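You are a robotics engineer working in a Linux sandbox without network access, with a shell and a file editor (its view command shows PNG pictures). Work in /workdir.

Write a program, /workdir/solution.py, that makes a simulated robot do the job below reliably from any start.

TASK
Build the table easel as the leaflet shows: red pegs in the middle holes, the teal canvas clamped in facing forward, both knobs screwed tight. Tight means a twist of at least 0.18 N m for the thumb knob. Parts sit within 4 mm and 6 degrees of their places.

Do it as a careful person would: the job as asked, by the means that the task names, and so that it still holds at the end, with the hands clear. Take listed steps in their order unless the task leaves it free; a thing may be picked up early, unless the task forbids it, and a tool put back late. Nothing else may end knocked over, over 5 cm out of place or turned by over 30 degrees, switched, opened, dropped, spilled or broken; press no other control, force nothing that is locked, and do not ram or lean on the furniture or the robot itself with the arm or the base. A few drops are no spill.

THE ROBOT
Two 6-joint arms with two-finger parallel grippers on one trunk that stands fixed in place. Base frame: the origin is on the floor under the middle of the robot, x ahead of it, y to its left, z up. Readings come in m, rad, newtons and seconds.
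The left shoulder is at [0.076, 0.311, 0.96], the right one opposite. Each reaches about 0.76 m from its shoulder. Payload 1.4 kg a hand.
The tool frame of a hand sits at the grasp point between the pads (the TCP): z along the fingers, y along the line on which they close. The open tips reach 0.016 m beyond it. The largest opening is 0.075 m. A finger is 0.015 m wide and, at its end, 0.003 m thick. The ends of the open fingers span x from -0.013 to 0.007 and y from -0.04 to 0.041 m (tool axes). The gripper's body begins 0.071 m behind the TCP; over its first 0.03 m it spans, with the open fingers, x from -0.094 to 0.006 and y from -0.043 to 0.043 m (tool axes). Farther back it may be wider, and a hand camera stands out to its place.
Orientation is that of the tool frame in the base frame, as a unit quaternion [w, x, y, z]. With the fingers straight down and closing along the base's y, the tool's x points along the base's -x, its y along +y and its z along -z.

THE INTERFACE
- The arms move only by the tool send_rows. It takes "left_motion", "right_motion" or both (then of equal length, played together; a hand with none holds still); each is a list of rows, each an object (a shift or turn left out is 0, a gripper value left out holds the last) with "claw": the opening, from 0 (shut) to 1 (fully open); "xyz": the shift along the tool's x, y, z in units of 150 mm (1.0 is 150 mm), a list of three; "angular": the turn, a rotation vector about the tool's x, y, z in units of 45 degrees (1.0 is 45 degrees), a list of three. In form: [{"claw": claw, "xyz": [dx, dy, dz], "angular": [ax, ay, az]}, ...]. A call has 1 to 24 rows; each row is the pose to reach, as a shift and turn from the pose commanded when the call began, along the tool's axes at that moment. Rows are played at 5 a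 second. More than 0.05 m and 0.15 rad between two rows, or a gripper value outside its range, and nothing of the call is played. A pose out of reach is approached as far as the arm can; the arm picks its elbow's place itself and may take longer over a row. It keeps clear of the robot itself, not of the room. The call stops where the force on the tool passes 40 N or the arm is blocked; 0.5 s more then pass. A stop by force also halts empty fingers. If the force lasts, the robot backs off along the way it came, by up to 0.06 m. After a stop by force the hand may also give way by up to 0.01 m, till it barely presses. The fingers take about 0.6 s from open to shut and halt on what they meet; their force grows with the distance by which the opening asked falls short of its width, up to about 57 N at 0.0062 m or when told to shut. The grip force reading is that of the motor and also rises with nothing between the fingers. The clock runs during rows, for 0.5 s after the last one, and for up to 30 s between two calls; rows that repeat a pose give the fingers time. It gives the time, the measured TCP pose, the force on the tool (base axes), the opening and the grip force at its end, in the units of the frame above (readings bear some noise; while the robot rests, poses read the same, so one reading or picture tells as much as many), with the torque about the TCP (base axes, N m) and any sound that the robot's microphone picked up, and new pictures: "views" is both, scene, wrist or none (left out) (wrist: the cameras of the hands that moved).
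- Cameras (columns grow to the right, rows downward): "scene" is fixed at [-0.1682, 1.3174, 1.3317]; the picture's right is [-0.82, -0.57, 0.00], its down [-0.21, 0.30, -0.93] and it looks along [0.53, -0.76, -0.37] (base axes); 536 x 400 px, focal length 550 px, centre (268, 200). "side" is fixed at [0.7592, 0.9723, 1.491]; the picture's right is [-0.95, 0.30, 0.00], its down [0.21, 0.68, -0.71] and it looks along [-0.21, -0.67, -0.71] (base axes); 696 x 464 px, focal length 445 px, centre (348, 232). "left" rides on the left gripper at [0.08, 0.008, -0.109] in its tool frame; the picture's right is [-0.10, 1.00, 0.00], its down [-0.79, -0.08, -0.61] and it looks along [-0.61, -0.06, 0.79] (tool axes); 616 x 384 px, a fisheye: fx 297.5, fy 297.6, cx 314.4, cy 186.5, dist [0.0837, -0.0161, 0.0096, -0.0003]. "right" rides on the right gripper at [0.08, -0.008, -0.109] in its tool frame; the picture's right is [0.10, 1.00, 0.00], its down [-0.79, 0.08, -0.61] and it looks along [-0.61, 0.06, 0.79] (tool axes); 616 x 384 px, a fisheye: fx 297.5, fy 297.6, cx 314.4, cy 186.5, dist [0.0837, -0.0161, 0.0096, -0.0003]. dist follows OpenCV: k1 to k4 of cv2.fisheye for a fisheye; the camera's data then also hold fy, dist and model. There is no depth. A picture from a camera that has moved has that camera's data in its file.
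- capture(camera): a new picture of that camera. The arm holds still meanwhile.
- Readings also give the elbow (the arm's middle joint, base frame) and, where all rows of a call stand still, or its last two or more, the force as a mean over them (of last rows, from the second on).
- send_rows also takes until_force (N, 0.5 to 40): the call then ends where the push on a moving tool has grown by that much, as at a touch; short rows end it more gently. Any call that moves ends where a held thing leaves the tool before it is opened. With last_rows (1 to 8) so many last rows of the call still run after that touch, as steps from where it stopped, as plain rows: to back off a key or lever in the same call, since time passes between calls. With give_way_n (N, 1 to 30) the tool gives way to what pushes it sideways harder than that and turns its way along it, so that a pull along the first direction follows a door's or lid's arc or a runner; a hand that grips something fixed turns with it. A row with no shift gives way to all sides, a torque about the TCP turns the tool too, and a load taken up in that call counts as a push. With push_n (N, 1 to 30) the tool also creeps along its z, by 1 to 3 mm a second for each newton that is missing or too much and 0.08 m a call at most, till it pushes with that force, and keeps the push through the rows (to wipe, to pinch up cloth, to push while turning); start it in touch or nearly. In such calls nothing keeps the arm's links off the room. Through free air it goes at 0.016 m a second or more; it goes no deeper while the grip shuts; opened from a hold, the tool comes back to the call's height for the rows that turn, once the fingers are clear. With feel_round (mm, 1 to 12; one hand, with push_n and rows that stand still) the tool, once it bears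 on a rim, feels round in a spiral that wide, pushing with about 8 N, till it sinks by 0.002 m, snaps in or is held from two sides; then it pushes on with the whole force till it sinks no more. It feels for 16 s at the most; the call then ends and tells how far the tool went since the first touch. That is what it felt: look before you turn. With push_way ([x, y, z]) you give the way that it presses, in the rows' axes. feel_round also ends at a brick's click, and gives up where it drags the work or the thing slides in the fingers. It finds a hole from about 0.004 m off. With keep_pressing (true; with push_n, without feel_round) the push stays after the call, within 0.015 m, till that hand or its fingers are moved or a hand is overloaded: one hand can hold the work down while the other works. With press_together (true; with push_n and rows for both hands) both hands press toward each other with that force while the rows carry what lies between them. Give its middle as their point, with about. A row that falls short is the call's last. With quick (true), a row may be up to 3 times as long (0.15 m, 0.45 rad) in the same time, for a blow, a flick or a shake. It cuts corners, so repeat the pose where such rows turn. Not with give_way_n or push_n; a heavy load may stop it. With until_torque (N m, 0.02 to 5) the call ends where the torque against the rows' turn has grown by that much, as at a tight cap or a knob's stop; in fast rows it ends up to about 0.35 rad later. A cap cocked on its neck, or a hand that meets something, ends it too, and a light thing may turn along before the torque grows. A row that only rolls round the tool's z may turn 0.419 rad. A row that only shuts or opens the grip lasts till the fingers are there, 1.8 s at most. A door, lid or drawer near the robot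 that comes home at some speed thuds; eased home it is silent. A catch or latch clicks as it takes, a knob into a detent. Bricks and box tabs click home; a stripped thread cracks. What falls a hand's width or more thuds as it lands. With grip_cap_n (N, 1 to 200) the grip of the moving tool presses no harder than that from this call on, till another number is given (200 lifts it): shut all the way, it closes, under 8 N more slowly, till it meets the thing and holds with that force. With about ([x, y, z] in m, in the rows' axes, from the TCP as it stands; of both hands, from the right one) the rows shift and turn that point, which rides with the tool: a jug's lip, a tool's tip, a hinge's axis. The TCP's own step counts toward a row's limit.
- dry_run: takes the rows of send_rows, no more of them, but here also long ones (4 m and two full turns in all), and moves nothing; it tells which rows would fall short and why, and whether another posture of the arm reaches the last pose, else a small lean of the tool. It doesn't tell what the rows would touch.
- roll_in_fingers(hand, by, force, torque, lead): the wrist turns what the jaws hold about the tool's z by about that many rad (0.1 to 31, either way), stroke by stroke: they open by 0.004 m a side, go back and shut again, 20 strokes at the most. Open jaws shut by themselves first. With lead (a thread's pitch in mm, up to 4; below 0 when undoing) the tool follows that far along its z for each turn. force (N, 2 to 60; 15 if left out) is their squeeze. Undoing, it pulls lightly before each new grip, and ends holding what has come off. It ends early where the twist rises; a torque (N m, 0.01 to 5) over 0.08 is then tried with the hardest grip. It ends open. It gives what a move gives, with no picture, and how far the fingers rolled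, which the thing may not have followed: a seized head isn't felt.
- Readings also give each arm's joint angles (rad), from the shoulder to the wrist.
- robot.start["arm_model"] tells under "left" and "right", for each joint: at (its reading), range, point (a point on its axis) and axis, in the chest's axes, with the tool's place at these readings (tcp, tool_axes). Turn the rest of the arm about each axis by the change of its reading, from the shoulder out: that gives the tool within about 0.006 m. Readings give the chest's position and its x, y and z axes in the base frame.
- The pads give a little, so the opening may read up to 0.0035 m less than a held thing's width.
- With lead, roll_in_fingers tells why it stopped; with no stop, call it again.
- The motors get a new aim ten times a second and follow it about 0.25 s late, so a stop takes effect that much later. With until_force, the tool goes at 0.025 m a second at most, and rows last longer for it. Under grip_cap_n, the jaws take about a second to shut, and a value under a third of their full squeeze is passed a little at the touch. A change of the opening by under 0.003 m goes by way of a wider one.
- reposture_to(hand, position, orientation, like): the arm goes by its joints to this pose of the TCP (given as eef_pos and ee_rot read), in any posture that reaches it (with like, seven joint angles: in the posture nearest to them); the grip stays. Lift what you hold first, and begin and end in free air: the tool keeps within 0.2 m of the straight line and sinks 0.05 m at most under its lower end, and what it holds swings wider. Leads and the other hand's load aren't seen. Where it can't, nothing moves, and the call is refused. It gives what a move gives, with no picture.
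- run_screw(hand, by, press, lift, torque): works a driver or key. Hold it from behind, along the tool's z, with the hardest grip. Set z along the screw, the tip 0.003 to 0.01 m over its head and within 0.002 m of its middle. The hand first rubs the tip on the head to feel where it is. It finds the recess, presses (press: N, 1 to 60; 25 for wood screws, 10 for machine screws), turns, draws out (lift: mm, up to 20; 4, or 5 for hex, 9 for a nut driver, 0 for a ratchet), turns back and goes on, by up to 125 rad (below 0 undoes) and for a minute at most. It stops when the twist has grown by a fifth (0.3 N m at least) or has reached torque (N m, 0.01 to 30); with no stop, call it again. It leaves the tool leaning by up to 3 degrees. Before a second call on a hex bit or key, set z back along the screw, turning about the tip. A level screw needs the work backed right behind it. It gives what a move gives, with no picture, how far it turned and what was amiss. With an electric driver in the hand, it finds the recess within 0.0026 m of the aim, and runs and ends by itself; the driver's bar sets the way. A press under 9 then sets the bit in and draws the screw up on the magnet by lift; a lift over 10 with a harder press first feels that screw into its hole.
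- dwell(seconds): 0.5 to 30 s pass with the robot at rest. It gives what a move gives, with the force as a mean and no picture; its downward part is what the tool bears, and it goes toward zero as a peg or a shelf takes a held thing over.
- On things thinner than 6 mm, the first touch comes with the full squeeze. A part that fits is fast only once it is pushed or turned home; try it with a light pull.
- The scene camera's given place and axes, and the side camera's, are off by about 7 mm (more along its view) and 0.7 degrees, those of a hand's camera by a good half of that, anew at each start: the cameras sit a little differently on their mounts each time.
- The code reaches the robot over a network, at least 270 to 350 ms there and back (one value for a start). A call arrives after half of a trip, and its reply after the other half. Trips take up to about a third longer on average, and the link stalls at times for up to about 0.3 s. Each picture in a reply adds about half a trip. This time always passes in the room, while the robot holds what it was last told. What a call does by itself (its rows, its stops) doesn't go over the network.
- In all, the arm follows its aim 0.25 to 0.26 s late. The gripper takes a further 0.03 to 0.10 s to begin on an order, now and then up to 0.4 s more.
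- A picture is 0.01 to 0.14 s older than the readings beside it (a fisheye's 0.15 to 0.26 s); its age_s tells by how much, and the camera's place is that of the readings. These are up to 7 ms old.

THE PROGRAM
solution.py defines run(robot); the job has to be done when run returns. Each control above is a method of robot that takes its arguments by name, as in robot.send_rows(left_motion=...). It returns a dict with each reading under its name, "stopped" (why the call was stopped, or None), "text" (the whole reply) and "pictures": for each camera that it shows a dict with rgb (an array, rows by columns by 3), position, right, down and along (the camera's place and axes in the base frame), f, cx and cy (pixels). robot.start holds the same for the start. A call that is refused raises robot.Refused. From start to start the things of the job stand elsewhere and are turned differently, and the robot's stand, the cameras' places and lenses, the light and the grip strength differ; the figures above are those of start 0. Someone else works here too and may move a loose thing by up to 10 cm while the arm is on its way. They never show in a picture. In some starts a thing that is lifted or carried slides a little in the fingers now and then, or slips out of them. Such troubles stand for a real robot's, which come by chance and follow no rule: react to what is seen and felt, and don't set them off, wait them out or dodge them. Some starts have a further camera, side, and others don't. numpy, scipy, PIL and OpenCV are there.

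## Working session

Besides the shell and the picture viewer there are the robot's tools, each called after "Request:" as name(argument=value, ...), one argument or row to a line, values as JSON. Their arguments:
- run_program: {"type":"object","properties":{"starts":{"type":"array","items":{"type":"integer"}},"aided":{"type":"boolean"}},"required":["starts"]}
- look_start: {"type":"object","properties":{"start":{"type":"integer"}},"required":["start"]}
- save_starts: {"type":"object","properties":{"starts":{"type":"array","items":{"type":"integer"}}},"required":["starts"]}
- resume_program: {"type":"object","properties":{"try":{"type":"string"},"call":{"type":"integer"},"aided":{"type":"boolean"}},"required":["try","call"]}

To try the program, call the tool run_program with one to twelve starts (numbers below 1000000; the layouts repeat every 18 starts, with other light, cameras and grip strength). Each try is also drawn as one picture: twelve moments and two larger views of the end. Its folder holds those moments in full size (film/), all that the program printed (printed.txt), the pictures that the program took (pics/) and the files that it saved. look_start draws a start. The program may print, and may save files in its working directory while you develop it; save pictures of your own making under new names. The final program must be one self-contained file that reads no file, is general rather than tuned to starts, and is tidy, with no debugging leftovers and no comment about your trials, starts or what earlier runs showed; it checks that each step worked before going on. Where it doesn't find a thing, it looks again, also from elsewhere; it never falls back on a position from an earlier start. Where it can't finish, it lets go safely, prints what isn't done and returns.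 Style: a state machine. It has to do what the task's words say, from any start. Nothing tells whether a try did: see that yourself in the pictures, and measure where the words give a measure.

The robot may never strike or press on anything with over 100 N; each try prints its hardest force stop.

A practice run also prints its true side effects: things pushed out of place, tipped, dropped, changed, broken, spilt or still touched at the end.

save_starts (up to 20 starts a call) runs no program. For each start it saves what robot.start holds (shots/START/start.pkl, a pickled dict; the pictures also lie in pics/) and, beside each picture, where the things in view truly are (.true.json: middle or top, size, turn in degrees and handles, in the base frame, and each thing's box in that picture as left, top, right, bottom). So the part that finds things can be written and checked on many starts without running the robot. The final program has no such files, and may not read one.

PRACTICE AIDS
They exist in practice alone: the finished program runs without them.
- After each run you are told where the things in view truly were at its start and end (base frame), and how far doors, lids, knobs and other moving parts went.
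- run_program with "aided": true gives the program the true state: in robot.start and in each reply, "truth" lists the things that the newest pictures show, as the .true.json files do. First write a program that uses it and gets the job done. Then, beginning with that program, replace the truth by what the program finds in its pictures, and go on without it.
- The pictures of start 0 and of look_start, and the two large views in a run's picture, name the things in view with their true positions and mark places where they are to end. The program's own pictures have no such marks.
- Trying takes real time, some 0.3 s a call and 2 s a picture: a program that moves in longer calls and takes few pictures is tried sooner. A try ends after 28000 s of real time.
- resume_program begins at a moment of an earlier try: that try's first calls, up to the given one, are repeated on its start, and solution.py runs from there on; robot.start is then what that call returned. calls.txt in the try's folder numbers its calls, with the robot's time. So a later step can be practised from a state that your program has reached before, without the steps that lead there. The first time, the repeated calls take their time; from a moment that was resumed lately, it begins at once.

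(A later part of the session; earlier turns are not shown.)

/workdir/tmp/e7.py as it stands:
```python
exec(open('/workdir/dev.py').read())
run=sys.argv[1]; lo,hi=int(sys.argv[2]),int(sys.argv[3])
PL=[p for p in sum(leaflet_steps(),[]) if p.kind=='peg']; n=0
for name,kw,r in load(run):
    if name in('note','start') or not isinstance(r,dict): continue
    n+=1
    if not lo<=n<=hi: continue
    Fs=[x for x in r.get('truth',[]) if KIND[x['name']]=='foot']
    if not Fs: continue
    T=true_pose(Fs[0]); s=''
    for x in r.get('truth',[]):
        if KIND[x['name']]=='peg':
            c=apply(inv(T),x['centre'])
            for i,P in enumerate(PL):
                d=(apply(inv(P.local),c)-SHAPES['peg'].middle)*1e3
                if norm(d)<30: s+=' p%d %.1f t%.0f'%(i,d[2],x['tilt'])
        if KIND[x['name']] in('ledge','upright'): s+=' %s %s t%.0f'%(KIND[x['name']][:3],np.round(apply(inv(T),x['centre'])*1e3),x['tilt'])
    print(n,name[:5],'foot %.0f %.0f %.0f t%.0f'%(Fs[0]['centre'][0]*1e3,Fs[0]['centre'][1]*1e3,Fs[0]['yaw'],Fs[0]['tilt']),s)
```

```bash
cd /workdir && export OMP_NUM_THREADS=1 OPENBLAS_NUM_THREADS=1 && PYTHONPATH=$PYTHONPATH:/workdir python3 tmp/e7.py 025_start147 430 630 | awk 'NR%3==0' | cut -c1-190; sed -n 581,656p runs/025_start147/log.txt | cut -c1-170 | grep -v "grip miss\|opening"
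```

```text
432 captu foot 453 296 -129 t0  upr [ -50.0    7.0  148.0] t13 p1 1.0 t83 upr [  51.0    7.0  148.0] t13 p0 3.1 t83 led [  -0.0  -17.0  104.0] t8
435 send_ foot 453 296 -129 t0  upr [ -50.0    7.0  148.0] t13 p1 1.0 t83 upr [  51.0    7.0  148.0] t13 p0 3.1 t83 led [  -0.0  -17.0  104.0] t8
438 captu foot 453 296 -129 t0  upr [ -50.0    7.0  148.0] t13 p1 1.0 t83 upr [  51.0    7.0  148.0] t13 p0 3.1 t83 led [  -0.0  -17.0  104.0] t8
441 send_ foot 453 296 -129 t0  upr [ -50.0    7.0  148.0] t13 p1 1.0 t83 upr [  51.0    7.0  148.0] t13 p0 3.1 t83 led [  -0.0  -17.0  104.0] t8
444 send_ foot 453 296 -129 t0  upr [ -50.0    7.0  148.0] t13 p1 1.0 t83 upr [  51.0    7.0  148.0] t13 p0 3.1 t83 led [  -0.0  -17.0  104.0] t8
447 send_ foot 453 296 -129 t0  upr [ -50.0    7.0  148.0] t13 p1 1.0 t83 upr [  51.0    7.0  148.0] t13 p0 3.1 t83 led [  -0.0  -17.0  104.0] t8
450 send_ foot 453 296 -129 t0  upr [ -50.0    7.0  148.0] t13 p1 1.0 t83 upr [  51.0    7.0  148.0] t13 p0 3.1 t83 led [  -0.0  -17.0  104.0] t8
453 send_ foot 453 296 -129 t0  upr [ -50.0    7.0  148.0] t12 p1 1.0 t83 upr [  51.0    7.0  148.0] t13 p0 3.1 t83 led [  -0.0  -17.0  104.0] t8
456 captu foot 453 296 -129 t0  upr [ -50.0    7.0  148.0] t12 p1 1.0 t83 upr [  51.0    7.0  148.0] t13 p0 3.1 t83 led [  -0.0  -17.0  104.0] t8
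459 send_ foot 453 296 -129 t0  upr [ -50.0    7.0  148.0] t13 p1 1.0 t83 upr [  51.0    7.0  148.0] t13 p0 3.1 t83 led [  -0.0  -17.0  104.0] t8
462 send_ foot 453 296 -129 t0  upr [ -50.0    7.0  148.0] t13 p1 1.0 t83 upr [  51.0    7.0  148.0] t13 p0 3.1 t83 led [  -0.0  -17.0  104.0] t8
465 send_ foot 453 296 -129 t0  upr [ -50.0    7.0  148.0] t13 p1 1.0 t83 upr [  51.0    7.0  148.0] t13 p0 3.1 t83 led [  -0.0  -17.0  104.0] t8
468 captu foot 453 296 -129 t0  upr [ -50.0    7.0  148.0] t13 p1 1.0 t83 upr [  51.0    7.0  148.0] t13 p0 3.1 t83 led [  -0.0  -17.0  104.0] t8
471 send_ foot 453 296 -129 t0  upr [ -50.0    7.0  148.0] t13 p1 1.0 t83 upr [  51.0    7.0  148.0] t13 p0 3.1 t83 led [  -0.0  -17.0  104.0] t8
474 send_ foot 453 296 -129 t0  upr [ -48.0    7.0  148.0] t13 p1 1.0 t83 upr [  51.0    7.0  148.0] t13 p0 3.3 t83 led [   1.0  -17.0  105.0] t8
477 send_ foot 453 296 -129 t0  upr [ -48.0    7.0  148.0] t13 p1 1.0 t83 upr [  51.0    7.0  148.0] t13 p0 3.3 t83 led [   1.0  -17.0  105.0] t8
480 send_ foot 453 296 -129 t0  upr [ -49.0    7.0  148.0] t12 p1 1.0 t83 upr [  51.0    7.0  148.0] t13 p0 3.3 t83 led [   1.0  -17.0  105.0] t8
483 send_ foot 453 296 -129 t0  upr [ -48.0    7.0  148.0] t12 p1 1.0 t83 upr [  51.0    7.0  148.0] t13 p0 3.3 t83 led [   1.0  -17.0  105.0] t8
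486 send_ foot 453 296 -129 t0  upr [ -48.0    7.0  148.0] t13 p1 1.0 t83 upr [  51.0    7.0  148.0] t13 p0 3.3 t83 led [   1.0  -17.0  105.0] t8
489 send_ foot 453 296 -129 t0  upr [ -49.0    7.0  148.0] t12 p1 1.0 t83 upr [  51.0    7.0  148.0] t13 p0 3.3 t83 led [   1.0  -17.0  104.0] t8
492 send_ foot 453 296 -129 t0  upr [ -49.0    7.0  148.0] t12 p1 1.0 t83 upr [  51.0    7.0  148.0] t13 p0 3.3 t83 led [   1.0  -17.0  104.0] t8
495 send_ foot 453 296 -129 t0  upr [ -49.0    7.0  148.0] t12 p1 1.0 t83 upr [  51.0    7.0  148.0] t13 p0 3.3 t83 led [   1.0  -17.0  105.0] t8
498 send_ foot 453 296 -129 t0  upr [ -49.0    7.0  148.0] t12 p1 1.0 t83 upr [  51.0    7.0  148.0] t13 p0 3.3 t83 led [   0.0  -16.0  105.0] t8
501 send_ foot 453 296 -129 t0  upr [ -49.0    7.0  148.0] t12 p1 1.0 t83 upr [  51.0    7.0  148.0] t13 p0 3.3 t83 led [   0.0  -16.0  104.0] t8
504 send_ foot 453 296 -129 t0  upr [ -49.0    7.0  148.0] t13 p1 1.6 t83 upr [  51.0    7.0  148.0] t13 p0 3.3 t83 led [   0.0  -16.0  105.0] t8
507 send_ foot 453 296 -129 t0  upr [ -49.0    7.0  148.0] t13 p1 1.6 t83 upr [  51.0    7.0  148.0] t13 p0 3.3 t83 led [   0.0  -16.0  105.0] t8
510 send_ foot 453 296 -129 t0  upr [ -49.0    7.0  148.0] t12 p1 1.0 t83 upr [  51.0    7.0  148.0] t13 p0 3.3 t83 led [   1.0  -17.0  104.0] t8
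513 send_ foot 453 296 -129 t0  upr [ -48.0    7.0  148.0] t12 p1 1.0 t83 upr [  51.0    7.0  148.0] t13 p0 3.3 t83 led [   1.0  -17.0  104.0] t8
516 send_ foot 453 296 -129 t0  upr [ -48.0    7.0  148.0] t13 p1 1.0 t83 upr [  51.0    7.0  148.0] t13 p0 3.3 t83 led [   0.0  -16.0  105.0] t8
519 send_ foot 453 296 -129 t0  upr [ -48.0    7.0  148.0] t12 p1 1.6 t83 upr [  51.0    7.0  148.0] t13 p0 3.3 t83 led [   1.0  -17.0  104.0] t8
522 send_ foot 453 296 -129 t0  upr [ -48.0    7.0  148.0] t12 p1 1.6 t83 upr [  51.0    7.0  148.0] t13 p0 3.3 t83 led [   1.0  -17.0  104.0] t8
525 send_ foot 453 296 -129 t0  upr [ -49.0    7.0  148.0] t13 p1 1.6 t83 upr [  51.0    7.0  148.0] t13 p0 3.9 t83 led [   0.0  -16.0  104.0] t8
528 send_ foot 453 296 -129 t0  upr [ -49.0    7.0  148.0] t12 p1 1.6 t83 upr [  51.0    7.0  148.0] t13 p0 3.9 t83 led [   1.0  -17.0  104.0] t8
531 send_ foot 453 296 -129 t0  upr [ -49.0    7.0  148.0] t12 p1 1.6 t83 upr [  51.0    7.0  148.0] t13 p0 3.9 t83 led [   0.0  -16.0  105.0] t12
534 send_ foot 453 296 -129 t0  upr [ -49.0    7.0  148.0] t12 p1 1.6 t83 upr [  51.0    7.0  148.0] t13 p0 3.9 t83 led [   0.0  -16.0  105.0] t12
537 send_ foot 453 296 -129 t0  upr [ -48.0    7.0  148.0] t13 p1 2.4 t83 upr [  51.0    7.0  148.0] t13 p0 4.6 t83 led [   0.0  -16.0  105.0] t13
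540 send_ foot 453 296 -129 t0  upr [ -48.0    7.0  148.0] t13 p1 2.4 t83 upr [  51.0    7.0  148.0] t13 p0 4.6 t83 led [   0.0  -16.0  104.0] t13
543 send_ foot 453 296 -129 t0  upr [ -49.0    7.0  148.0] t12 p1 2.4 t83 upr [  51.0    7.0  148.0] t13 p0 5.4 t84 led [   0.0  -16.0  104.0] t12
546 send_ foot 453 296 -129 t0  upr [ -48.0    7.0  148.0] t12 p1 2.4 t83 upr [  51.0    7.0  148.0] t13 p0 5.4 t84 led [   0.0  -16.0  104.0] t13
549 send_ foot 453 296 -129 t0  upr [ -48.0    7.0  148.0] t12 p1 3.8 t83 upr [  51.0    7.0  148.0] t13 p0 6.2 t85 led [   0.0  -16.0  104.0] t12
552 send_ foot 453 296 -129 t0  upr [ -48.0    7.0  148.0] t12 p1 3.8 t83 upr [  51.0    7.0  148.0] t13 p0 6.2 t85 led [   0.0  -16.0  104.0] t13
555 send_ foot 453 296 -129 t0  upr [ -48.0    7.0  148.0] t13 p1 3.8 t83 upr [  51.0    7.0  148.0] t13 p0 6.2 t85 led [   0.0  -16.0  104.0] t13
558 send_ foot 453 296 -129 t0  upr [ -48.0    7.0  148.0] t12 p1 3.8 t83 upr [  51.0    7.0  148.0] t13 p0 7.0 t85 led [   0.0  -16.0  104.0] t13
561 send_ foot 453 296 -129 t0  upr [ -48.0    7.0  148.0] t13 p1 3.8 t83 upr [  51.0    7.0  148.0] t13 p0 7.0 t85 led [   0.0  -16.0  104.0] t13
564 send_ foot 453 296 -129 t0  upr [ -48.0    7.0  148.0] t12 p1 5.1 t84 upr [  51.0    7.0  148.0] t12 p0 8.4 t86 led [   0.0  -16.0  104.0] t12
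567 send_ foot 453 296 -129 t0  upr [ -48.0    7.0  148.0] t12 p1 5.1 t84 upr [  51.0    7.0  148.0] t13 p0 8.4 t86 led [   0.0  -16.0  104.0] t13
570 send_ foot 453 296 -129 t0  upr [ -48.0    7.0  148.0] t13 p1 5.9 t84 upr [  51.0    7.0  148.0] t13 p0 9.5 t87 led [   1.0  -16.0  104.0] t13
573 send_ foot 453 296 -129 t0  upr [ -48.0    7.0  148.0] t13 p1 5.9 t84 upr [  51.0    7.0  148.0] t13 p0 9.5 t87 led [   1.0  -16.0  104.0] t13
576 send_ foot 453 296 -129 t0  upr [ -48.0    7.0  148.0] t12 p1 7.3 t85 upr [  51.0    7.0  148.0] t13 p0 10.3 t90 led [   2.0  -17.0  103.0] t13
579 send_ foot 453 296 -129 t0  upr [ -48.0    7.0  148.0] t12 p1 7.5 t85 upr [  51.0    7.0  148.0] t13 p0 10.9 t91 led [   0.0  -16.0  103.0] t13
582 send_ foot 453 296 -129 t0  upr [ -48.0    7.0  148.0] t12 p1 8.7 t87 upr [  51.0    7.0  148.0] t13 p0 12.8 t95 led [   1.0  -17.0  102.0] t13
585 send_ foot 453 296 -129 t0  upr [ -48.0    7.0  148.0] t12 p1 8.7 t87 upr [  51.0    7.0  148.0] t13 p0 12.8 t95 led [   1.0  -17.0  102.0] t13
588 send_ foot 453 296 -129 t0  upr [ -48.0    7.0  148.0] t12 p1 10.0 t90 upr [  51.0    7.0  148.0] t12 p0 13.6 t95 led [   0.0  -18.0  102.0] t13
591 send_ foot 453 296 -129 t0  upr [ -49.0    7.0  148.0] t12 p1 10.8 t90 upr [  51.0    7.0  148.0] t13 p0 12.8 t95 led [   0.0  -18.0  102.0] t13
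594 send_ foot 453 296 -129 t0  upr [ -49.0    7.0  148.0] t12 p1 10.8 t91 upr [  51.0    7.0  148.0] t13 p0 12.8 t95 led [   0.0  -18.0  102.0] t13
597 send_ foot 453 296 -129 t0  upr [ -50.0    7.0  148.0] t13 p1 12.6 t96 upr [  51.0    7.0  148.0] t12 p0 12.8 t96 led [  -1.0  -18.0  101.0] t12
600 send_ foot 453 296 -129 t0  upr [ -50.0    7.0  148.0] t13 p1 12.6 t96 upr [  51.0    7.0  148.0] t12 p0 12.8 t96 led [  -1.0  -18.0  101.0] t12
603 repos foot 453 296 -129 t0  upr [ -50.0    7.0  148.0] t12 p1 12.6 t96 upr [  50.0    7.0  148.0] t12 p0 13.5 t96 led [  -1.0  -18.0  101.0] t12
606 send_ foot 453 296 -129 t0  upr [ -50.0    7.0  148.0] t12 p1 13.3 t96 upr [  50.0    7.0  148.0] t12 p0 13.5 t96 led [  -1.0  -18.0  101.0] t12
609 send_ foot 453 296 -129 t0  upr [ -50.0    7.0  148.0] t12 p1 13.3 t96 upr [  51.0    7.0  148.0] t12 p0 13.5 t96 led [  -1.0  -18.0  101.0] t12
612 send_ foot 453 296 -129 t0  upr [ -50.0    6.0  149.0] t12 p1 13.3 t96 upr [  50.0    7.0  148.0] t12 p0 14.2 t96 led [  -1.0  -18.0  101.0] t12
615 send_ foot 453 296 -129 t0  upr [ -50.0    7.0  148.0] t13 p1 13.3 t96 upr [  51.0    7.0  148.0] t12 p0 13.5 t96 led [  -1.0  -18.0  101.0] t12
618 send_ foot 453 296 -129 t0  upr [ -50.0    7.0  148.0] t13 p1 13.3 t96 upr [  51.0    7.0  148.0] t12 p0 13.5 t96 led [  -1.0  -18.0  101.0] t12
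621 send_ foot 453 296 -129 t0  upr [ -50.0    7.0  148.0] t13 p1 13.3 t96 upr [  51.0    7.0  148.0] t12 p0 13.5 t96 led [  -1.0  -18.0  101.0] t12
624 send_ foot 453 296 -129 t0  upr [ -50.0    7.0  148.0] t13 p1 13.3 t96 upr [  51.0    7.0  148.0] t12 p0 13.5 t96 led [  -1.0  -18.0  101.0] t12
627 send_ foot 453 296 -129 t0  upr [ -50.0    7.0  148.0] t13 p1 13.3 t96 upr [  51.0    7.0  148.0] t12 p0 13.5 t96 led [  -1.0  -18.0  101.0] t12
630 send_ foot 453 296 -129 t0  upr [ -50.0    7.0  148.0] t13 p1 13.3 t96 upr [  51.0    7.0  148.0] t12 p0 13.5 t96 led [  -1.0  -18.0  101.0] t12
== TIGHTEN knob 8 call 464 t 998 cpu 82
  stroke left [ 174.0  282.0   52.0]
  look l 468 lea 0.61/111 rai 0.91/41 kno 0.87/40
  look l 470 lea 0.58/104 rai 0.95/53 kno 0.82/38
  turned 107 False depth 5.7 [([0.45, 0.004, 0.75], 108.0, 0), ([0.512, 0.309, 1.024], 131.0, 13)]
  turned 108 False depth 5.4 [([0.45, 0.004, 0.75], 108.0, 0), ([0.512, 0.31, 1.024], 24.0, 12)]
  turned 108 False depth 5.1 [([0.45, 0.004, 0.75], 108.0, 0), ([0.511, 0.31, 1.023], -84.0, 12)]
  look l 491 lea 0.63/90 upr 0.36/4 rai 0.99/67 kno 0.81/38
  turned 108 False depth 4.8 [([0.45, 0.004, 0.75], 108.0, 0), ([0.512, 0.31, 1.023], 170.0, 12)]
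  turned 108 False depth 4.5 [([0.45, 0.004, 0.75], 108.0, 0), ([0.512, 0.31, 1.023], 62.0, 13)]
  turned 108 False depth 4.2 [([0.45, 0.004, 0.75], 108.0, 0), ([0.511, 0.31, 1.022], -45.0, 12)]
  look l 514 lea 0.62/92 upr 0.35/4 rai 0.97/67 kno 0.81/38
  turned 108 False depth 4.0 [([0.45, 0.004, 0.75], 108.0, 0), ([0.511, 0.31, 1.022], -152.0, 12)]
  turned 108 False depth 3.7 [([0.45, 0.004, 0.75], 108.0, 0), ([0.512, 0.311, 1.022], 100.0, 13)]
  turned 107 False depth 3.4 [([0.45, 0.004, 0.75], 108.0, 0), ([0.512, 0.31, 1.022], -6.0, 12)]
  look l 533 lea 0.62/90 upr 0.43/4 rai 0.96/67 kno 0.83/38
  turned 108 False depth 3.1 [([0.45, 0.004, 0.75], 108.0, 0), ([0.511, 0.31, 1.021], -114.0, 13)]
  turned 108 False depth 2.8 [([0.45, 0.004, 0.75], 108.0, 0), ([0.511, 0.31, 1.021], 139.0, 12)]
  turned 108 False depth 2.5 [([0.45, 0.004, 0.75], 108.0, 0), ([0.511, 0.31, 1.021], 32.0, 12)]
  look l 553 lea 0.56/90 upr 0.34/4 rai 0.91/69 kno 0.88/38
  turned 107 False depth 2.2 [([0.45, 0.004, 0.75], 108.0, 0), ([0.511, 0.31, 1.02], -76.0, 12)]
  turned 107 False depth 1.9 [([0.45, 0.004, 0.75], 108.0, 0), ([0.511, 0.31, 1.02], 179.0, 12)]
  turned 108 False depth 1.6 [([0.45, 0.004, 0.75], 108.0, 0), ([0.511, 0.31, 1.02], 70.0, 13)]
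  look l 572 lea 0.53/91 upr 0.42/4 rai 0.93/70 kno 0.87/38
  turned 107 False depth 1.4 [([0.45, 0.004, 0.75], 108.0, 0), ([0.511, 0.31, 1.02], -37.0, 12)]
  turned 107 False depth 1.1 [([0.45, 0.004, 0.75], 108.0, 0), ([0.511, 0.31, 1.019], -143.0, 12)]
  turned 108 False depth 0.8 [([0.45, 0.004, 0.75], 108.0, 0), ([0.511, 0.311, 1.019], 109.0, 12)]
  look l 592 lea 0.60/91 upr 0.36/4 rai 0.94/71 kno 0.90/30
  turned 107 False depth 0.6 [([0.45, 0.004, 0.75], 108.0, 0), ([0.512, 0.311, 1.019], 4.0, 13)]
  turned 54 True depth 0.3 [([0.45, 0.004, 0.75], 108.0, 0), ([0.512, 0.312, 1.019], -51.0, 12)]
  look l 607 lea 0.63/91 upr 0.35/4 rai 0.92/67 kno 0.84/30
  turned 2 True depth 0.1 [([0.45, 0.004, 0.75], 108.0, 0), ([0.512, 0.312, 1.018], -54.0, 13)]
  look l 614 lea 0.61/97 upr 0.31/4 rai 0.91/67 kno 0.84/30
== CHOOSE knob 8 call 615 t 1372 cpu 84
```

```bash
cd /workdir && cat src/c_parts.py; sed -n 1,140p src/h_plans.py
```

```text
from b_shapes import *

# ---------------------------------------------------------------- the parts, in metres

TABLE_Z = 0.74
LEAN = rad(12)
POST_X = 0.05
POST_LENGTH, STUD_END, MIDDLE_HOLE = 0.2455, 0.267, 0.070
MORTISE_DEPTH = 0.0378
CUP_X, CANVAS_X = 0.106, 0.076

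# The top of the foot's cross bar, with z along the uprights and y to the back.
BAR = shift(0, -0.0132, 0.0548) @ turn(EX, -LEAN)
ON_SIDE = turn(EX, np.pi / 2)
BOTH = (-1, 1)

SHAPES = {
    "foot": Shape(
        [slab(0.028, 0.205, 0, 0.034, x=s * 0.099) for s in BOTH]
        + [slab(0.174, 0.030, 0.007, 0.027, y=0.0776), apply(BAR, slab(0.170, 0.038, -0.044, 0))],
        [(apply(BAR, oblong(0.0204, 0.0144, 0, s * POST_X)), BAR[:3, 2]) for s in BOTH]),
    "upright": Shape(
        [slab(0.020, 0.014, 0, 0.234),
         np.vstack([oblong(0.020, 0.014, 0.234), oblong(0.012, 0.0075, POST_LENGTH)]),
         turned((0.0026, POST_LENGTH), (0.0026, STUD_END - 0.003), (0.0008, STUD_END))],
        [(apply(shift(0, 0, MIDDLE_HOLE + k * 0.02) @ ON_SIDE, circle(0.0033, s * 0.007, sides=12)),
          -s * EY) for s in BOTH for k in (-1, 0, 1)]),
    "peg": Shape([turned((0.007, 0), (0.007, 0.016)),
                  turned((0.0015, -0.02), (0.0029, -0.016), (0.0029, 0))]),
    "ledge": Shape(
        [slab(0.262, 0.058, 0, 0.014), slab(0.152, 0.005, 0.014, 0.020, y=-0.020)],
        [(oblong(0.0213, 0.015, 0.014, s * POST_X, 0.014), EZ) for s in BOTH]
        + [(circle(0.0165, 0.014, s * CUP_X, -0.001, 32), EZ) for s in BOTH]),
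    "canvas": Shape([slab(2 * CANVAS_X, 0.016, 0, 0.102)]),
    "clamp": Shape(
        [slab(0.140, 0.048, 0.004, 0.017), slab(0.140, 0.005, 0, 0.004, y=-0.0215)],
        [(oblong(0.021, 0.015, 0.017, s * POST_X, 0.009), EZ) for s in BOTH]),
    "rail": Shape([slab(0.140, 0.022, 0, 0.012)],
                  [(circle(0.0036, 0.012, s * POST_X, 0, 12), EZ) for s in BOTH]),
    "knob": Shape([turned((0.0078, 0), (0.0078, 0.005)),
                   turned((0.0136, 0.005), (0.0136, 0.0175), (0.009, 0.0193), (0.003, 0.020))]),
    "cup": Shape([turned((0.0135, 0), (0.0157, 0.003), (0.0157, 0.013)),
                  turned((0.019, 0.013), (0.019, 0.028))], plain_above=0.02),
    "peg block": Shape([slab(0.084, 0.032, 0, 0.026)]),
    "canvas block": Shape([slab(0.176, 0.060, 0, 0.026)]),
    "leaflet": Shape([[(s * 0.21, y, z) for s in BOTH
                       for y, z in ((-0.0965, 0), (0.045, 0.265), (0.048, 0.263), (-0.093, 0))]]),
}
PAINTING = Shape([slab(0.1504, 0.0002, 0.0008, 0.1012, y=-0.008)])

# How each part lies on the table, and the turns about its z axis that leave it the same.
LYING = {kind: np.eye(4) for kind in SHAPES}
LYING.update(upright=shift(0, 0, 0.007) @ ON_SIDE, peg=shift(0, 0, 0.007) @ ON_SIDE)
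SYMMETRY = {"upright": 2, "rail": 2, "peg": 24, "knob": 24, "cup": 24}
SPINS = {kind: np.array([turn(EZ, 2 * np.pi * k / SYMMETRY.get(kind, 1))
                         for k in range(SYMMETRY.get(kind, 1))]) for kind in SHAPES}
ROUND = ("peg", "knob", "cup")


THREADED = ("ledge", "clamp", "rail")


class Place:
    """Where a part belongs, in the foot's frame. It goes in along its own -z, first meets the
    easel at the distance entry from there, and slides the distance drop by its own weight.
    A covered part lies under the ledge, where it can be pushed but not gripped."""

    def __init__(self, kind, x, y, z, entry, turned_by=np.eye(4)):
        self.kind, self.entry, self.drop = kind, entry, 0.004 * (kind == "cup")
        self.local = BAR @ shift(x, y, z - MORTISE_DEPTH) @ turned_by
        self.body, self.done, self.covered = None, False, False


def leaflet_steps():
    """The places in the leaflet's order, step by step."""
    shelf = MIDDLE_HOLE + 0.021
    return [[Place("upright", s * POST_X, 0, 0, MORTISE_DEPTH) for s in BOTH],
            [Place("peg", s * POST_X, -0.007, MIDDLE_HOLE, 0.020, ON_SIDE) for s in BOTH],
            [Place("ledge", 0, -0.014, shelf - 0.014, STUD_END - shelf + 0.014)],
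            [Place("canvas", 0, -0.016, shelf, 0.006)],
            [Place("clamp", 0, -0.009, shelf + 0.098, STUD_END - shelf - 0.098)],
            [Place("rail", 0, 0, POST_LENGTH, STUD_END - POST_LENGTH)],
            [Place("knob", s * POST_X, 0, POST_LENGTH + 0.012, STUD_END - POST_LENGTH - 0.012)
             for s in BOTH],
            [Place("cup", s * CUP_X, -0.015, shelf - 0.014, 0.014) for s in BOTH]]


SEATS = {step[0].kind: step[0].local for step in leaflet_steps()}


def overlap(kind, T):
    """How far a part at this pose on the foot would be sunk into the parts that bear or guide it."""
    middle = SHAPES[kind].middle
    x, y, z = apply(inv(SEATS[kind]) @ T, middle) - middle
    return max(-z, np.hypot(x, y) * (kind in THREADED))


# A finger by its cross-sections: level along the tool's z, thickness, back edge.
FINGER_LEVELS = ((0.0154, 0.0024, -0.0067), (-0.0117, 0.0073, -0.0266),
                 (-0.0494, 0.023, -0.084), (-0.063, 0.0231, -0.098))
FINGER_FRONT, FULL_OPENING = 0.006, 0.0749


def finger_shape(side):
    a, b, c, d = (np.array([(x, y, z) for x in (FINGER_FRONT, back) for y in (0, side * thick)])
                  for z, thick, back in FINGER_LEVELS)
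    return Shape([np.vstack([a, b]), np.vstack([b, c, d])], crease=np.pi)


FINGERS = {side: finger_shape(side) for side in BOTH}
PALM = Shape([box(-0.094, 0.007, -0.045, 0.045, -0.105, -0.067),
              turned((0.033, -0.20), (0.033, -0.105))[::2] + vec(-0.044, 0, 0)])
CAMERA = Shape([np.vstack([box(0.076, 0.088, -0.024, 0.024, -0.142, -0.093),
                           box(0.065, 0.103, -0.024, 0.024, -0.128, -0.109)]),
                box(-0.02, 0.07, -0.014, 0.014, -0.132, -0.110)])
TRUNK = Shape([box(-0.12, 0.155, -0.40, 0.40, 0.80, 0.95)])


@functools.cache
def jaws(opening):
    """Both fingers as one shape, at an opening in whole millimetres."""
    return Shape([solid.corners + s * opening / 2000 * EY
                  for s in BOTH for solid in FINGERS[s].solids], crease=np.pi)
from g_survey import *

# ---------------------------------------------------------------- where to take hold of the parts

TIP_REACH, TIP_HALF_WIDTH = 0.0154, 0.0065
LIFT = 0.04
HOVER = 0.018
CELL = 0.0025
BLOCK_SHIFT, BLOCK_TURN = 0.043, rad(26)
SKEWS = rad((8, 16, 24))
FIXED = ("peg block", "canvas block", "canvas", "leaflet")
EASEL_HEIGHT = 0.29
LINK_PIECE = Shape([turned((LINK_RADIUS, -LINK_RADIUS), (LINK_RADIUS, LINK_RADIUS))[::2]])


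class Grasp:
    """The tool's pose in a part's frame, the part's width there, and how unwelcome it is."""

    def __init__(self, T, width, cost):
        self.T, self.width, self.cost = T, width, cost


def grasps(point, closing, up, tilts, below, width, cost=0.0):
    """Grasps of a point from above, tilted about the closing line, with the fingertips reaching
    so far below the point."""
    found = []
    for tilt in rad(tilts):
        z = -up * np.cos(tilt) + np.cross(closing, up) * np.sin(tilt)
        ahead = min((below - TIP_HALF_WIDTH * abs(np.sin(tilt))) / np.cos(tilt), TIP_REACH)
        found += [Grasp(frame(point + z * (ahead - TIP_REACH), z, s * closing), width,
                        cost + 0.02 * tilt ** 2) for s in BOTH]
    return found


def edge_grasps(tilt, height):
    """Grasps of the canvas by the strips that stand out beside the uprights."""
    found = []
    for side, s in itertools.product(BOTH, BOTH):
        z = vec(-side * np.cos(tilt), 0, -np.sin(tilt))
        tip = vec(side * (0.0635 + TIP_HALF_WIDTH * np.sin(tilt)), 0, height)
        found.append(Grasp(frame(tip - TIP_REACH * z, z, s * EY), 0.016, 0.03 * tilt))
    return found


def corner_grasps(x, tilt):
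    """Grasps of a runner of the foot by the corner that stands out behind the back bar."""
    z = vec(0, -np.sin(tilt), -np.cos(tilt))
    return [Grasp(frame(vec(x, 0.0926, 0.027) - (TIP_REACH + 0.0035) * z, z, s * EX), 0.028, 0.3)
            for s in BOTH]


TILTS = (-52, -45, -35, -20, 0, 20, 35, 45, 52)
SOME_TILTS = (-45, -22, 0, 22, 45)
GRASPS = {
    "upright": [g for z in (0.07, 0.085, 0.105, 0.13)
                for g in grasps(vec(0, 0, z), EX, EY, (-45, -30, -15, 0, 15, 30), 0.005, 0.020,
                                2 * abs(z - 0.085))],
    "peg": (grasps(vec(0, 0, 0.0095), EX, EY, TILTS, 0.0055, 0.014)
            + grasps(vec(0, 0, -0.002), EZ, EY, (0, 20, 35, 45, 52), 0.0055, 0.036, 0.2)
            + grasps(vec(0, 0, 0.009), EX, EZ, (0, 15, 30, 45), 0.0055, 0.014)),
    "ledge": [g for x in (-0.11, -0.095, -0.08, -0.04, 0, 0.04, 0.08, 0.095, 0.11)
              for g in grasps(vec(x, 0, 0.007), EY, EZ, TILTS, 0.0055, 0.058, abs(x))],
    "canvas": [g for tilt in (0, 15, 30, 45, 60, 75, 90) for z in (0.06, 0.086)[tilt > 45:]
               for g in edge_grasps(rad(tilt), z)],
    "clamp": [g for x in (-0.055, -0.035, -0.015, 0, 0.015, 0.035, 0.055)
              for g in grasps(vec(x, 0, 0.010), EY, EZ, TILTS, 0.008, 0.048, 2 * abs(x))],
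    "rail": [g for x in (0, 0.025, 0.05)
             for g in grasps(vec(x, 0, 0.006), EY, EZ, TILTS, 0.005, 0.022, 3 * x)],
    "knob": grasps(vec(0, 0, 0.012), EY, EZ, (0, 15, 25, 35, 45, 52), 0.007, 0.0275),
    "cup": grasps(vec(0, 0, 0.022), EY, EZ, (0, 20, 35, 45, 52), 0.006, 0.038),
    "foot": ([g for x in (-0.05, 0, 0.05)
              for g in grasps(vec(x, 0.0776, 0.02), EY, EZ, SOME_TILTS, 0.015, 0.030, abs(x) + 0.03)]
             + [g for x in (-0.099, 0.099) for y in (-0.088, 0.035)
                for g in grasps(vec(x, y, 0.02), EX, EZ, SOME_TILTS, 0.012, 0.028, 0.1)]
             + [g for x in (-0.099, 0.099) for tilt in (25, 38, 50) for g in corner_grasps(x, rad(tilt))]
             + [Grasp(BAR @ g.T, g.width, g.cost)
                for g in grasps(vec(0, 0, -0.015), EY, EZ, SOME_TILTS[1:-1], 0.02, 0.038)]),
}


# The shut fingertips just before the lower half of a peg's head.
POKE_GAP = 0.005
POKES = [Grasp(shift(0, -0.007 - 0.012 * rise, 0.016 + POKE_GAP) @ turn(EX, -rise) @ turn(EY, np.pi + aside)
               @ turn(EZ, roll) @ shift(0, 0, -TIP_REACH), 0.0, 0.3 * aside ** 2)
         for aside, rise, roll in rad(list(itertools.product((-36, -18, 0, 18, 36), (-8, 0, 7), (0, 90, 180))))]


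def grasps_at(place):
    return POKES if place.covered else GRASPS[place.kind]


def opening_for(width, room_each_side):
    """The opening that leaves so much room round something this wide; shut jaws stay shut."""
    return min(width + 2 * room_each_side, FULL_OPENING) * (width > 0.002)


def ease(spare):
    """What it is worth that the joints keep this far from their limits; below 0: not feasible."""
    return np.where(spare > 0.04, 0.3 + 0.7 * np.tanh(spare / 0.2), -1.0)


def nominal_spare(hand, poses):
    """The room that the joints have at these poses of the tool, leaving the arm's errors aside."""
    return joint_room(*inverse(hand, poses))


class Hold:
    """A way for an arm to hold a part: a grasp, the part's spin in it, and what it is worth.
    The hand comes in against its way."""

    def __init__(self, arm, grasp, spin, worth, skew=0.0):
        self.arm, self.grasp, self.spin, self.worth, self.skew = arm, grasp, spin, worth, skew
        self.T, self.gap, self.way = spin @ grasp.T, FAR, EZ

    def opening(self, room_each_side):
        return opening_for(self.grasp.width + 0.025 * abs(self.skew), room_each_side)


def best_worth(holds):
    return max((hold.worth for hold in holds), default=-1.0)


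def reachable_holds(arm, kind, choices, path):
    """The holds, best first, with which the arm can follow this path of the part."""
    if not choices:
        return []
    tools = SPINS[kind] @ np.array([g.T for g in choices])[:, None]
    Q, spare = arm.solve(np.array(path)[:, None, None] @ tools)
    worth = ease(spare.min(0)) - 0.03 * (Q[0, ..., 4:] ** 2).sum(-1)
    holds = [Hold(arm, choices[i], SPINS[kind][j], worth[i, j] - choices[i].cost)
             for i, j in np.argwhere(worth > 0)]
    return sorted(holds, key=lambda hold: -hold.worth)


def skewed_holds(arm, kind, choices, T, skew):
    """Holds with the jaws askew on a lying part, which turns into line as they shut."""
    holds, up = [], T[2, :3]
    for grasp in choices:
        spin = SPINS[kind][np.argmin((T @ SPINS[kind] @ grasp.T)[:, 2, 2]
                                     + np.abs((T @ SPINS[kind] @ grasp.T)[:, 2, 1]))]
```

```bash
cd /workdir && ls runs | sed 's/_start/ /' | awk '{a[$1]=a[$1]" "$2} END{for(k in a) print k,a[k]}' | sort | tail -5; grep -c "  poke " runs/02[345]_*/log.txt | grep -v ":0"; grep -h -A9 "  poke " runs/025_start147/log.txt | grep -E "poke" | cut -c1-230 | head -40
```

```text
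021  108 109 110 113 115 117
022  118 119 120 121 122 123 124 125 126 127 128 129
023  130 131 132 133 134 135 136 137 138 139 140 141
024  127 129 132 136
025  142 143 144 145 146 147 148 151 153 155 157 158
runs/024_start127/log.txt:1
runs/024_start129/log.txt:2
runs/024_start132/log.txt:8
runs/025_start147/log.txt:8
  poke left 26 0.70 3.3 [([0.4, 0.273, 0.826], -130.0, 95), ([0.463, 0.35, 0.826], -143.0, 95)]
 poked [  -0.9    3.1  -12.5   -0.1   -0.4   -0.6] [([0.401, 0.273, 0.826], -130.0, 96), ([0.464, 0.35, 0.826], -155.0, 98)] [([0.453, 0.296, 0.769], -129.0, 0)]
 poked [  -0.9    2.5   -3.8   -0.1   -0.3   -0.5] [([0.405, 0.271, 0.826], -132.0, 96), ([0.471, 0.345, 0.826], -149.0, 96)] [([0.458, 0.292, 0.769], -131.0, 0)]
 poked [  -0.5    2.2    0.2   -0.1   -0.2   -0.3] [([0.407, 0.27, 0.826], -133.0, 95), ([0.474, 0.343, 0.826], -148.0, 96)] [([0.46, 0.29, 0.769], -131.0, 0)]
  poke left 26 0.71 3.5 [([0.407, 0.27, 0.826], -133.0, 97), ([0.474, 0.343, 0.827], -144.0, 94)]
 poked [  -1.8    1.1  -13.0    0.1   -0.3   -0.2] [([0.407, 0.27, 0.826], -133.0, 95), ([0.474, 0.344, 0.826], -147.0, 94)] [([0.46, 0.29, 0.769], -131.0, 0)]
 poked [  -2.2   -0.8   -5.0    0.2   -0.4   -0.2] [([0.411, 0.269, 0.826], -134.0, 95), ([0.481, 0.34, 0.827], -145.0, 93)] [([0.465, 0.287, 0.769], -133.0, 0)]
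 poked [  -2.7   -1.5   -2.0    0.3   -0.3   -0.1] [([0.413, 0.268, 0.826], -135.0, 95), ([0.484, 0.338, 0.827], -143.0, 93)] [([0.467, 0.286, 0.769], -134.0, 0)]
  poke left 26 0.74 4.1 [([0.413, 0.268, 0.826], -135.0, 95), ([0.484, 0.338, 0.827], -139.0, 92)]
 poked [   0.4    3.4  -11.6   -0.2   -0.3   -0.6] [([0.413, 0.268, 0.826], -135.0, 95), ([0.484, 0.338, 0.827], -138.0, 91)] [([0.467, 0.286, 0.769], -134.0, 0)]
 poked [  -1.1    1.5   -4.9    0.2   -0.6   -0.4] [([0.416, 0.267, 0.826], -136.0, 95), ([0.489, 0.335, 0.827], -138.0, 91)] [([0.471, 0.284, 0.769], -135.0, 0)]
 poked [  -2.0    1.1   -1.7    0.2   -0.2   -0.3] [([0.418, 0.267, 0.826], -137.0, 95), ([0.492, 0.333, 0.827], -137.0, 91)] [([0.472, 0.283, 0.769], -136.0, 0)]
  poke left 26 0.75 4.3 [([0.418, 0.267, 0.826], -137.0, 95), ([0.492, 0.333, 0.827], -132.0, 89)]
 poked [   1.0    3.1  -10.5   -0.1   -0.1   -0.6] [([0.418, 0.267, 0.826], -137.0, 95), ([0.492, 0.333, 0.827], -132.0, 89)] [([0.472, 0.283, 0.769], -136.0, 0)]
 poked [  -0.7    1.6   -3.7   -0.0   -0.4   -0.6] [([0.422, 0.265, 0.826], -138.0, 95), ([0.497, 0.33, 0.827], -134.0, 89)] [([0.476, 0.28, 0.769], -137.0, 0)]
 poked [  -1.7    0.9   -0.2    0.1   -0.1   -0.3] [([0.424, 0.265, 0.826], -139.0, 95), ([0.5, 0.328, 0.827], -131.0, 88)] [([0.479, 0.279, 0.769], -138.0, 0)]
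  poke left 26 0.75 4.3 [([0.424, 0.265, 0.826], -139.0, 95), ([0.5, 0.328, 0.828], -128.0, 88)]
 poked [  -1.5    2.2  -11.8    0.0   -0.7   -0.4] [([0.425, 0.263, 0.826], -140.0, 96), ([0.501, 0.328, 0.828], -126.0, 87)] [([0.479, 0.278, 0.769], -138.0, 0)]
 poked [   1.0    1.1   -2.4    0.2   -0.2   -0.5] [([0.429, 0.254, 0.826], -139.0, 94), ([0.502, 0.322, 0.828], -125.0, 87)] [([0.482, 0.272, 0.769], -136.0, 0)]
 poked [   1.4    0.7    0.1   -0.1    0.2   -1.0] [([0.431, 0.252, 0.826], -139.0, 94), ([0.502, 0.321, 0.828], -124.0, 87)] [([0.483, 0.27, 0.769], -135.0, 0)]
  poke left 26 0.77 4.3 [([0.431, 0.252, 0.827], -139.0, 93), ([0.502, 0.321, 0.828], -124.0, 87)]
 poked [   1.9    3.7  -12.3   -0.2   -0.0   -0.9] [([0.43, 0.252, 0.827], -136.0, 93), ([0.502, 0.321, 0.828], -126.0, 88)] [([0.483, 0.27, 0.769], -135.0, 0)]
 poked [   3.6    1.9   -2.8   -0.2    0.8   -1.2] [([0.435, 0.243, 0.827], -136.0, 92), ([0.503, 0.315, 0.828], -124.0, 88)] [([0.486, 0.264, 0.769], -133.0, 0)]
 poked [   4.2    1.5   -1.1   -0.0    0.4   -1.1] [([0.436, 0.242, 0.827], -136.0, 91), ([0.503, 0.314, 0.828], -125.0, 88)] [([0.487, 0.263, 0.769], -133.0, 0)]
  poke left 26 0.78 4.3 [([0.436, 0.242, 0.827], -136.0, 90), ([0.503, 0.314, 0.828], -125.0, 88)]
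 poked [   1.3    2.6  -11.6   -0.1    0.2   -0.4] [([0.436, 0.241, 0.827], -133.0, 89), ([0.503, 0.314, 0.827], -127.0, 89)] [([0.487, 0.262, 0.769], -133.0, 0)]
 poked [   2.8    0.6   -3.6    0.2    0.5   -0.9] [([0.44, 0.235, 0.828], -132.0, 87), ([0.504, 0.311, 0.827], -127.0, 89)] [([0.489, 0.259, 0.769], -131.0, 0)]
 poked [   2.9    0.4   -0.4    0.1    0.7   -0.7] [([0.442, 0.233, 0.828], -132.0, 87), ([0.505, 0.31, 0.827], -128.0, 90)] [([0.49, 0.257, 0.769], -131.0, 0)]
  poke left 26 0.78 4.3 [([0.442, 0.233, 0.828], -132.0, 86), ([0.505, 0.31, 0.827], -128.0, 90)]
 poked [   0.0    0.4  -10.2   -0.2   -0.0    0.1] [([0.442, 0.233, 0.828], -132.0, 86), ([0.505, 0.31, 0.827], -128.0, 90)] [([0.49, 0.257, 0.769], -131.0, 0)]
 poked [   2.2   -0.4   -3.3    0.1    0.6   -0.4] [([0.446, 0.228, 0.828], -129.0, 84), ([0.505, 0.308, 0.827], -130.0, 90)] [([0.491, 0.255, 0.769], -130.0, 0)]
 poked [   1.9   -1.2   -0.5    0.4    0.7   -0.0] [([0.448, 0.226, 0.827], -129.0, 83), ([0.505, 0.308, 0.827], -132.0, 91)] [([0.492, 0.254, 0.769], -130.0, 0)]
```

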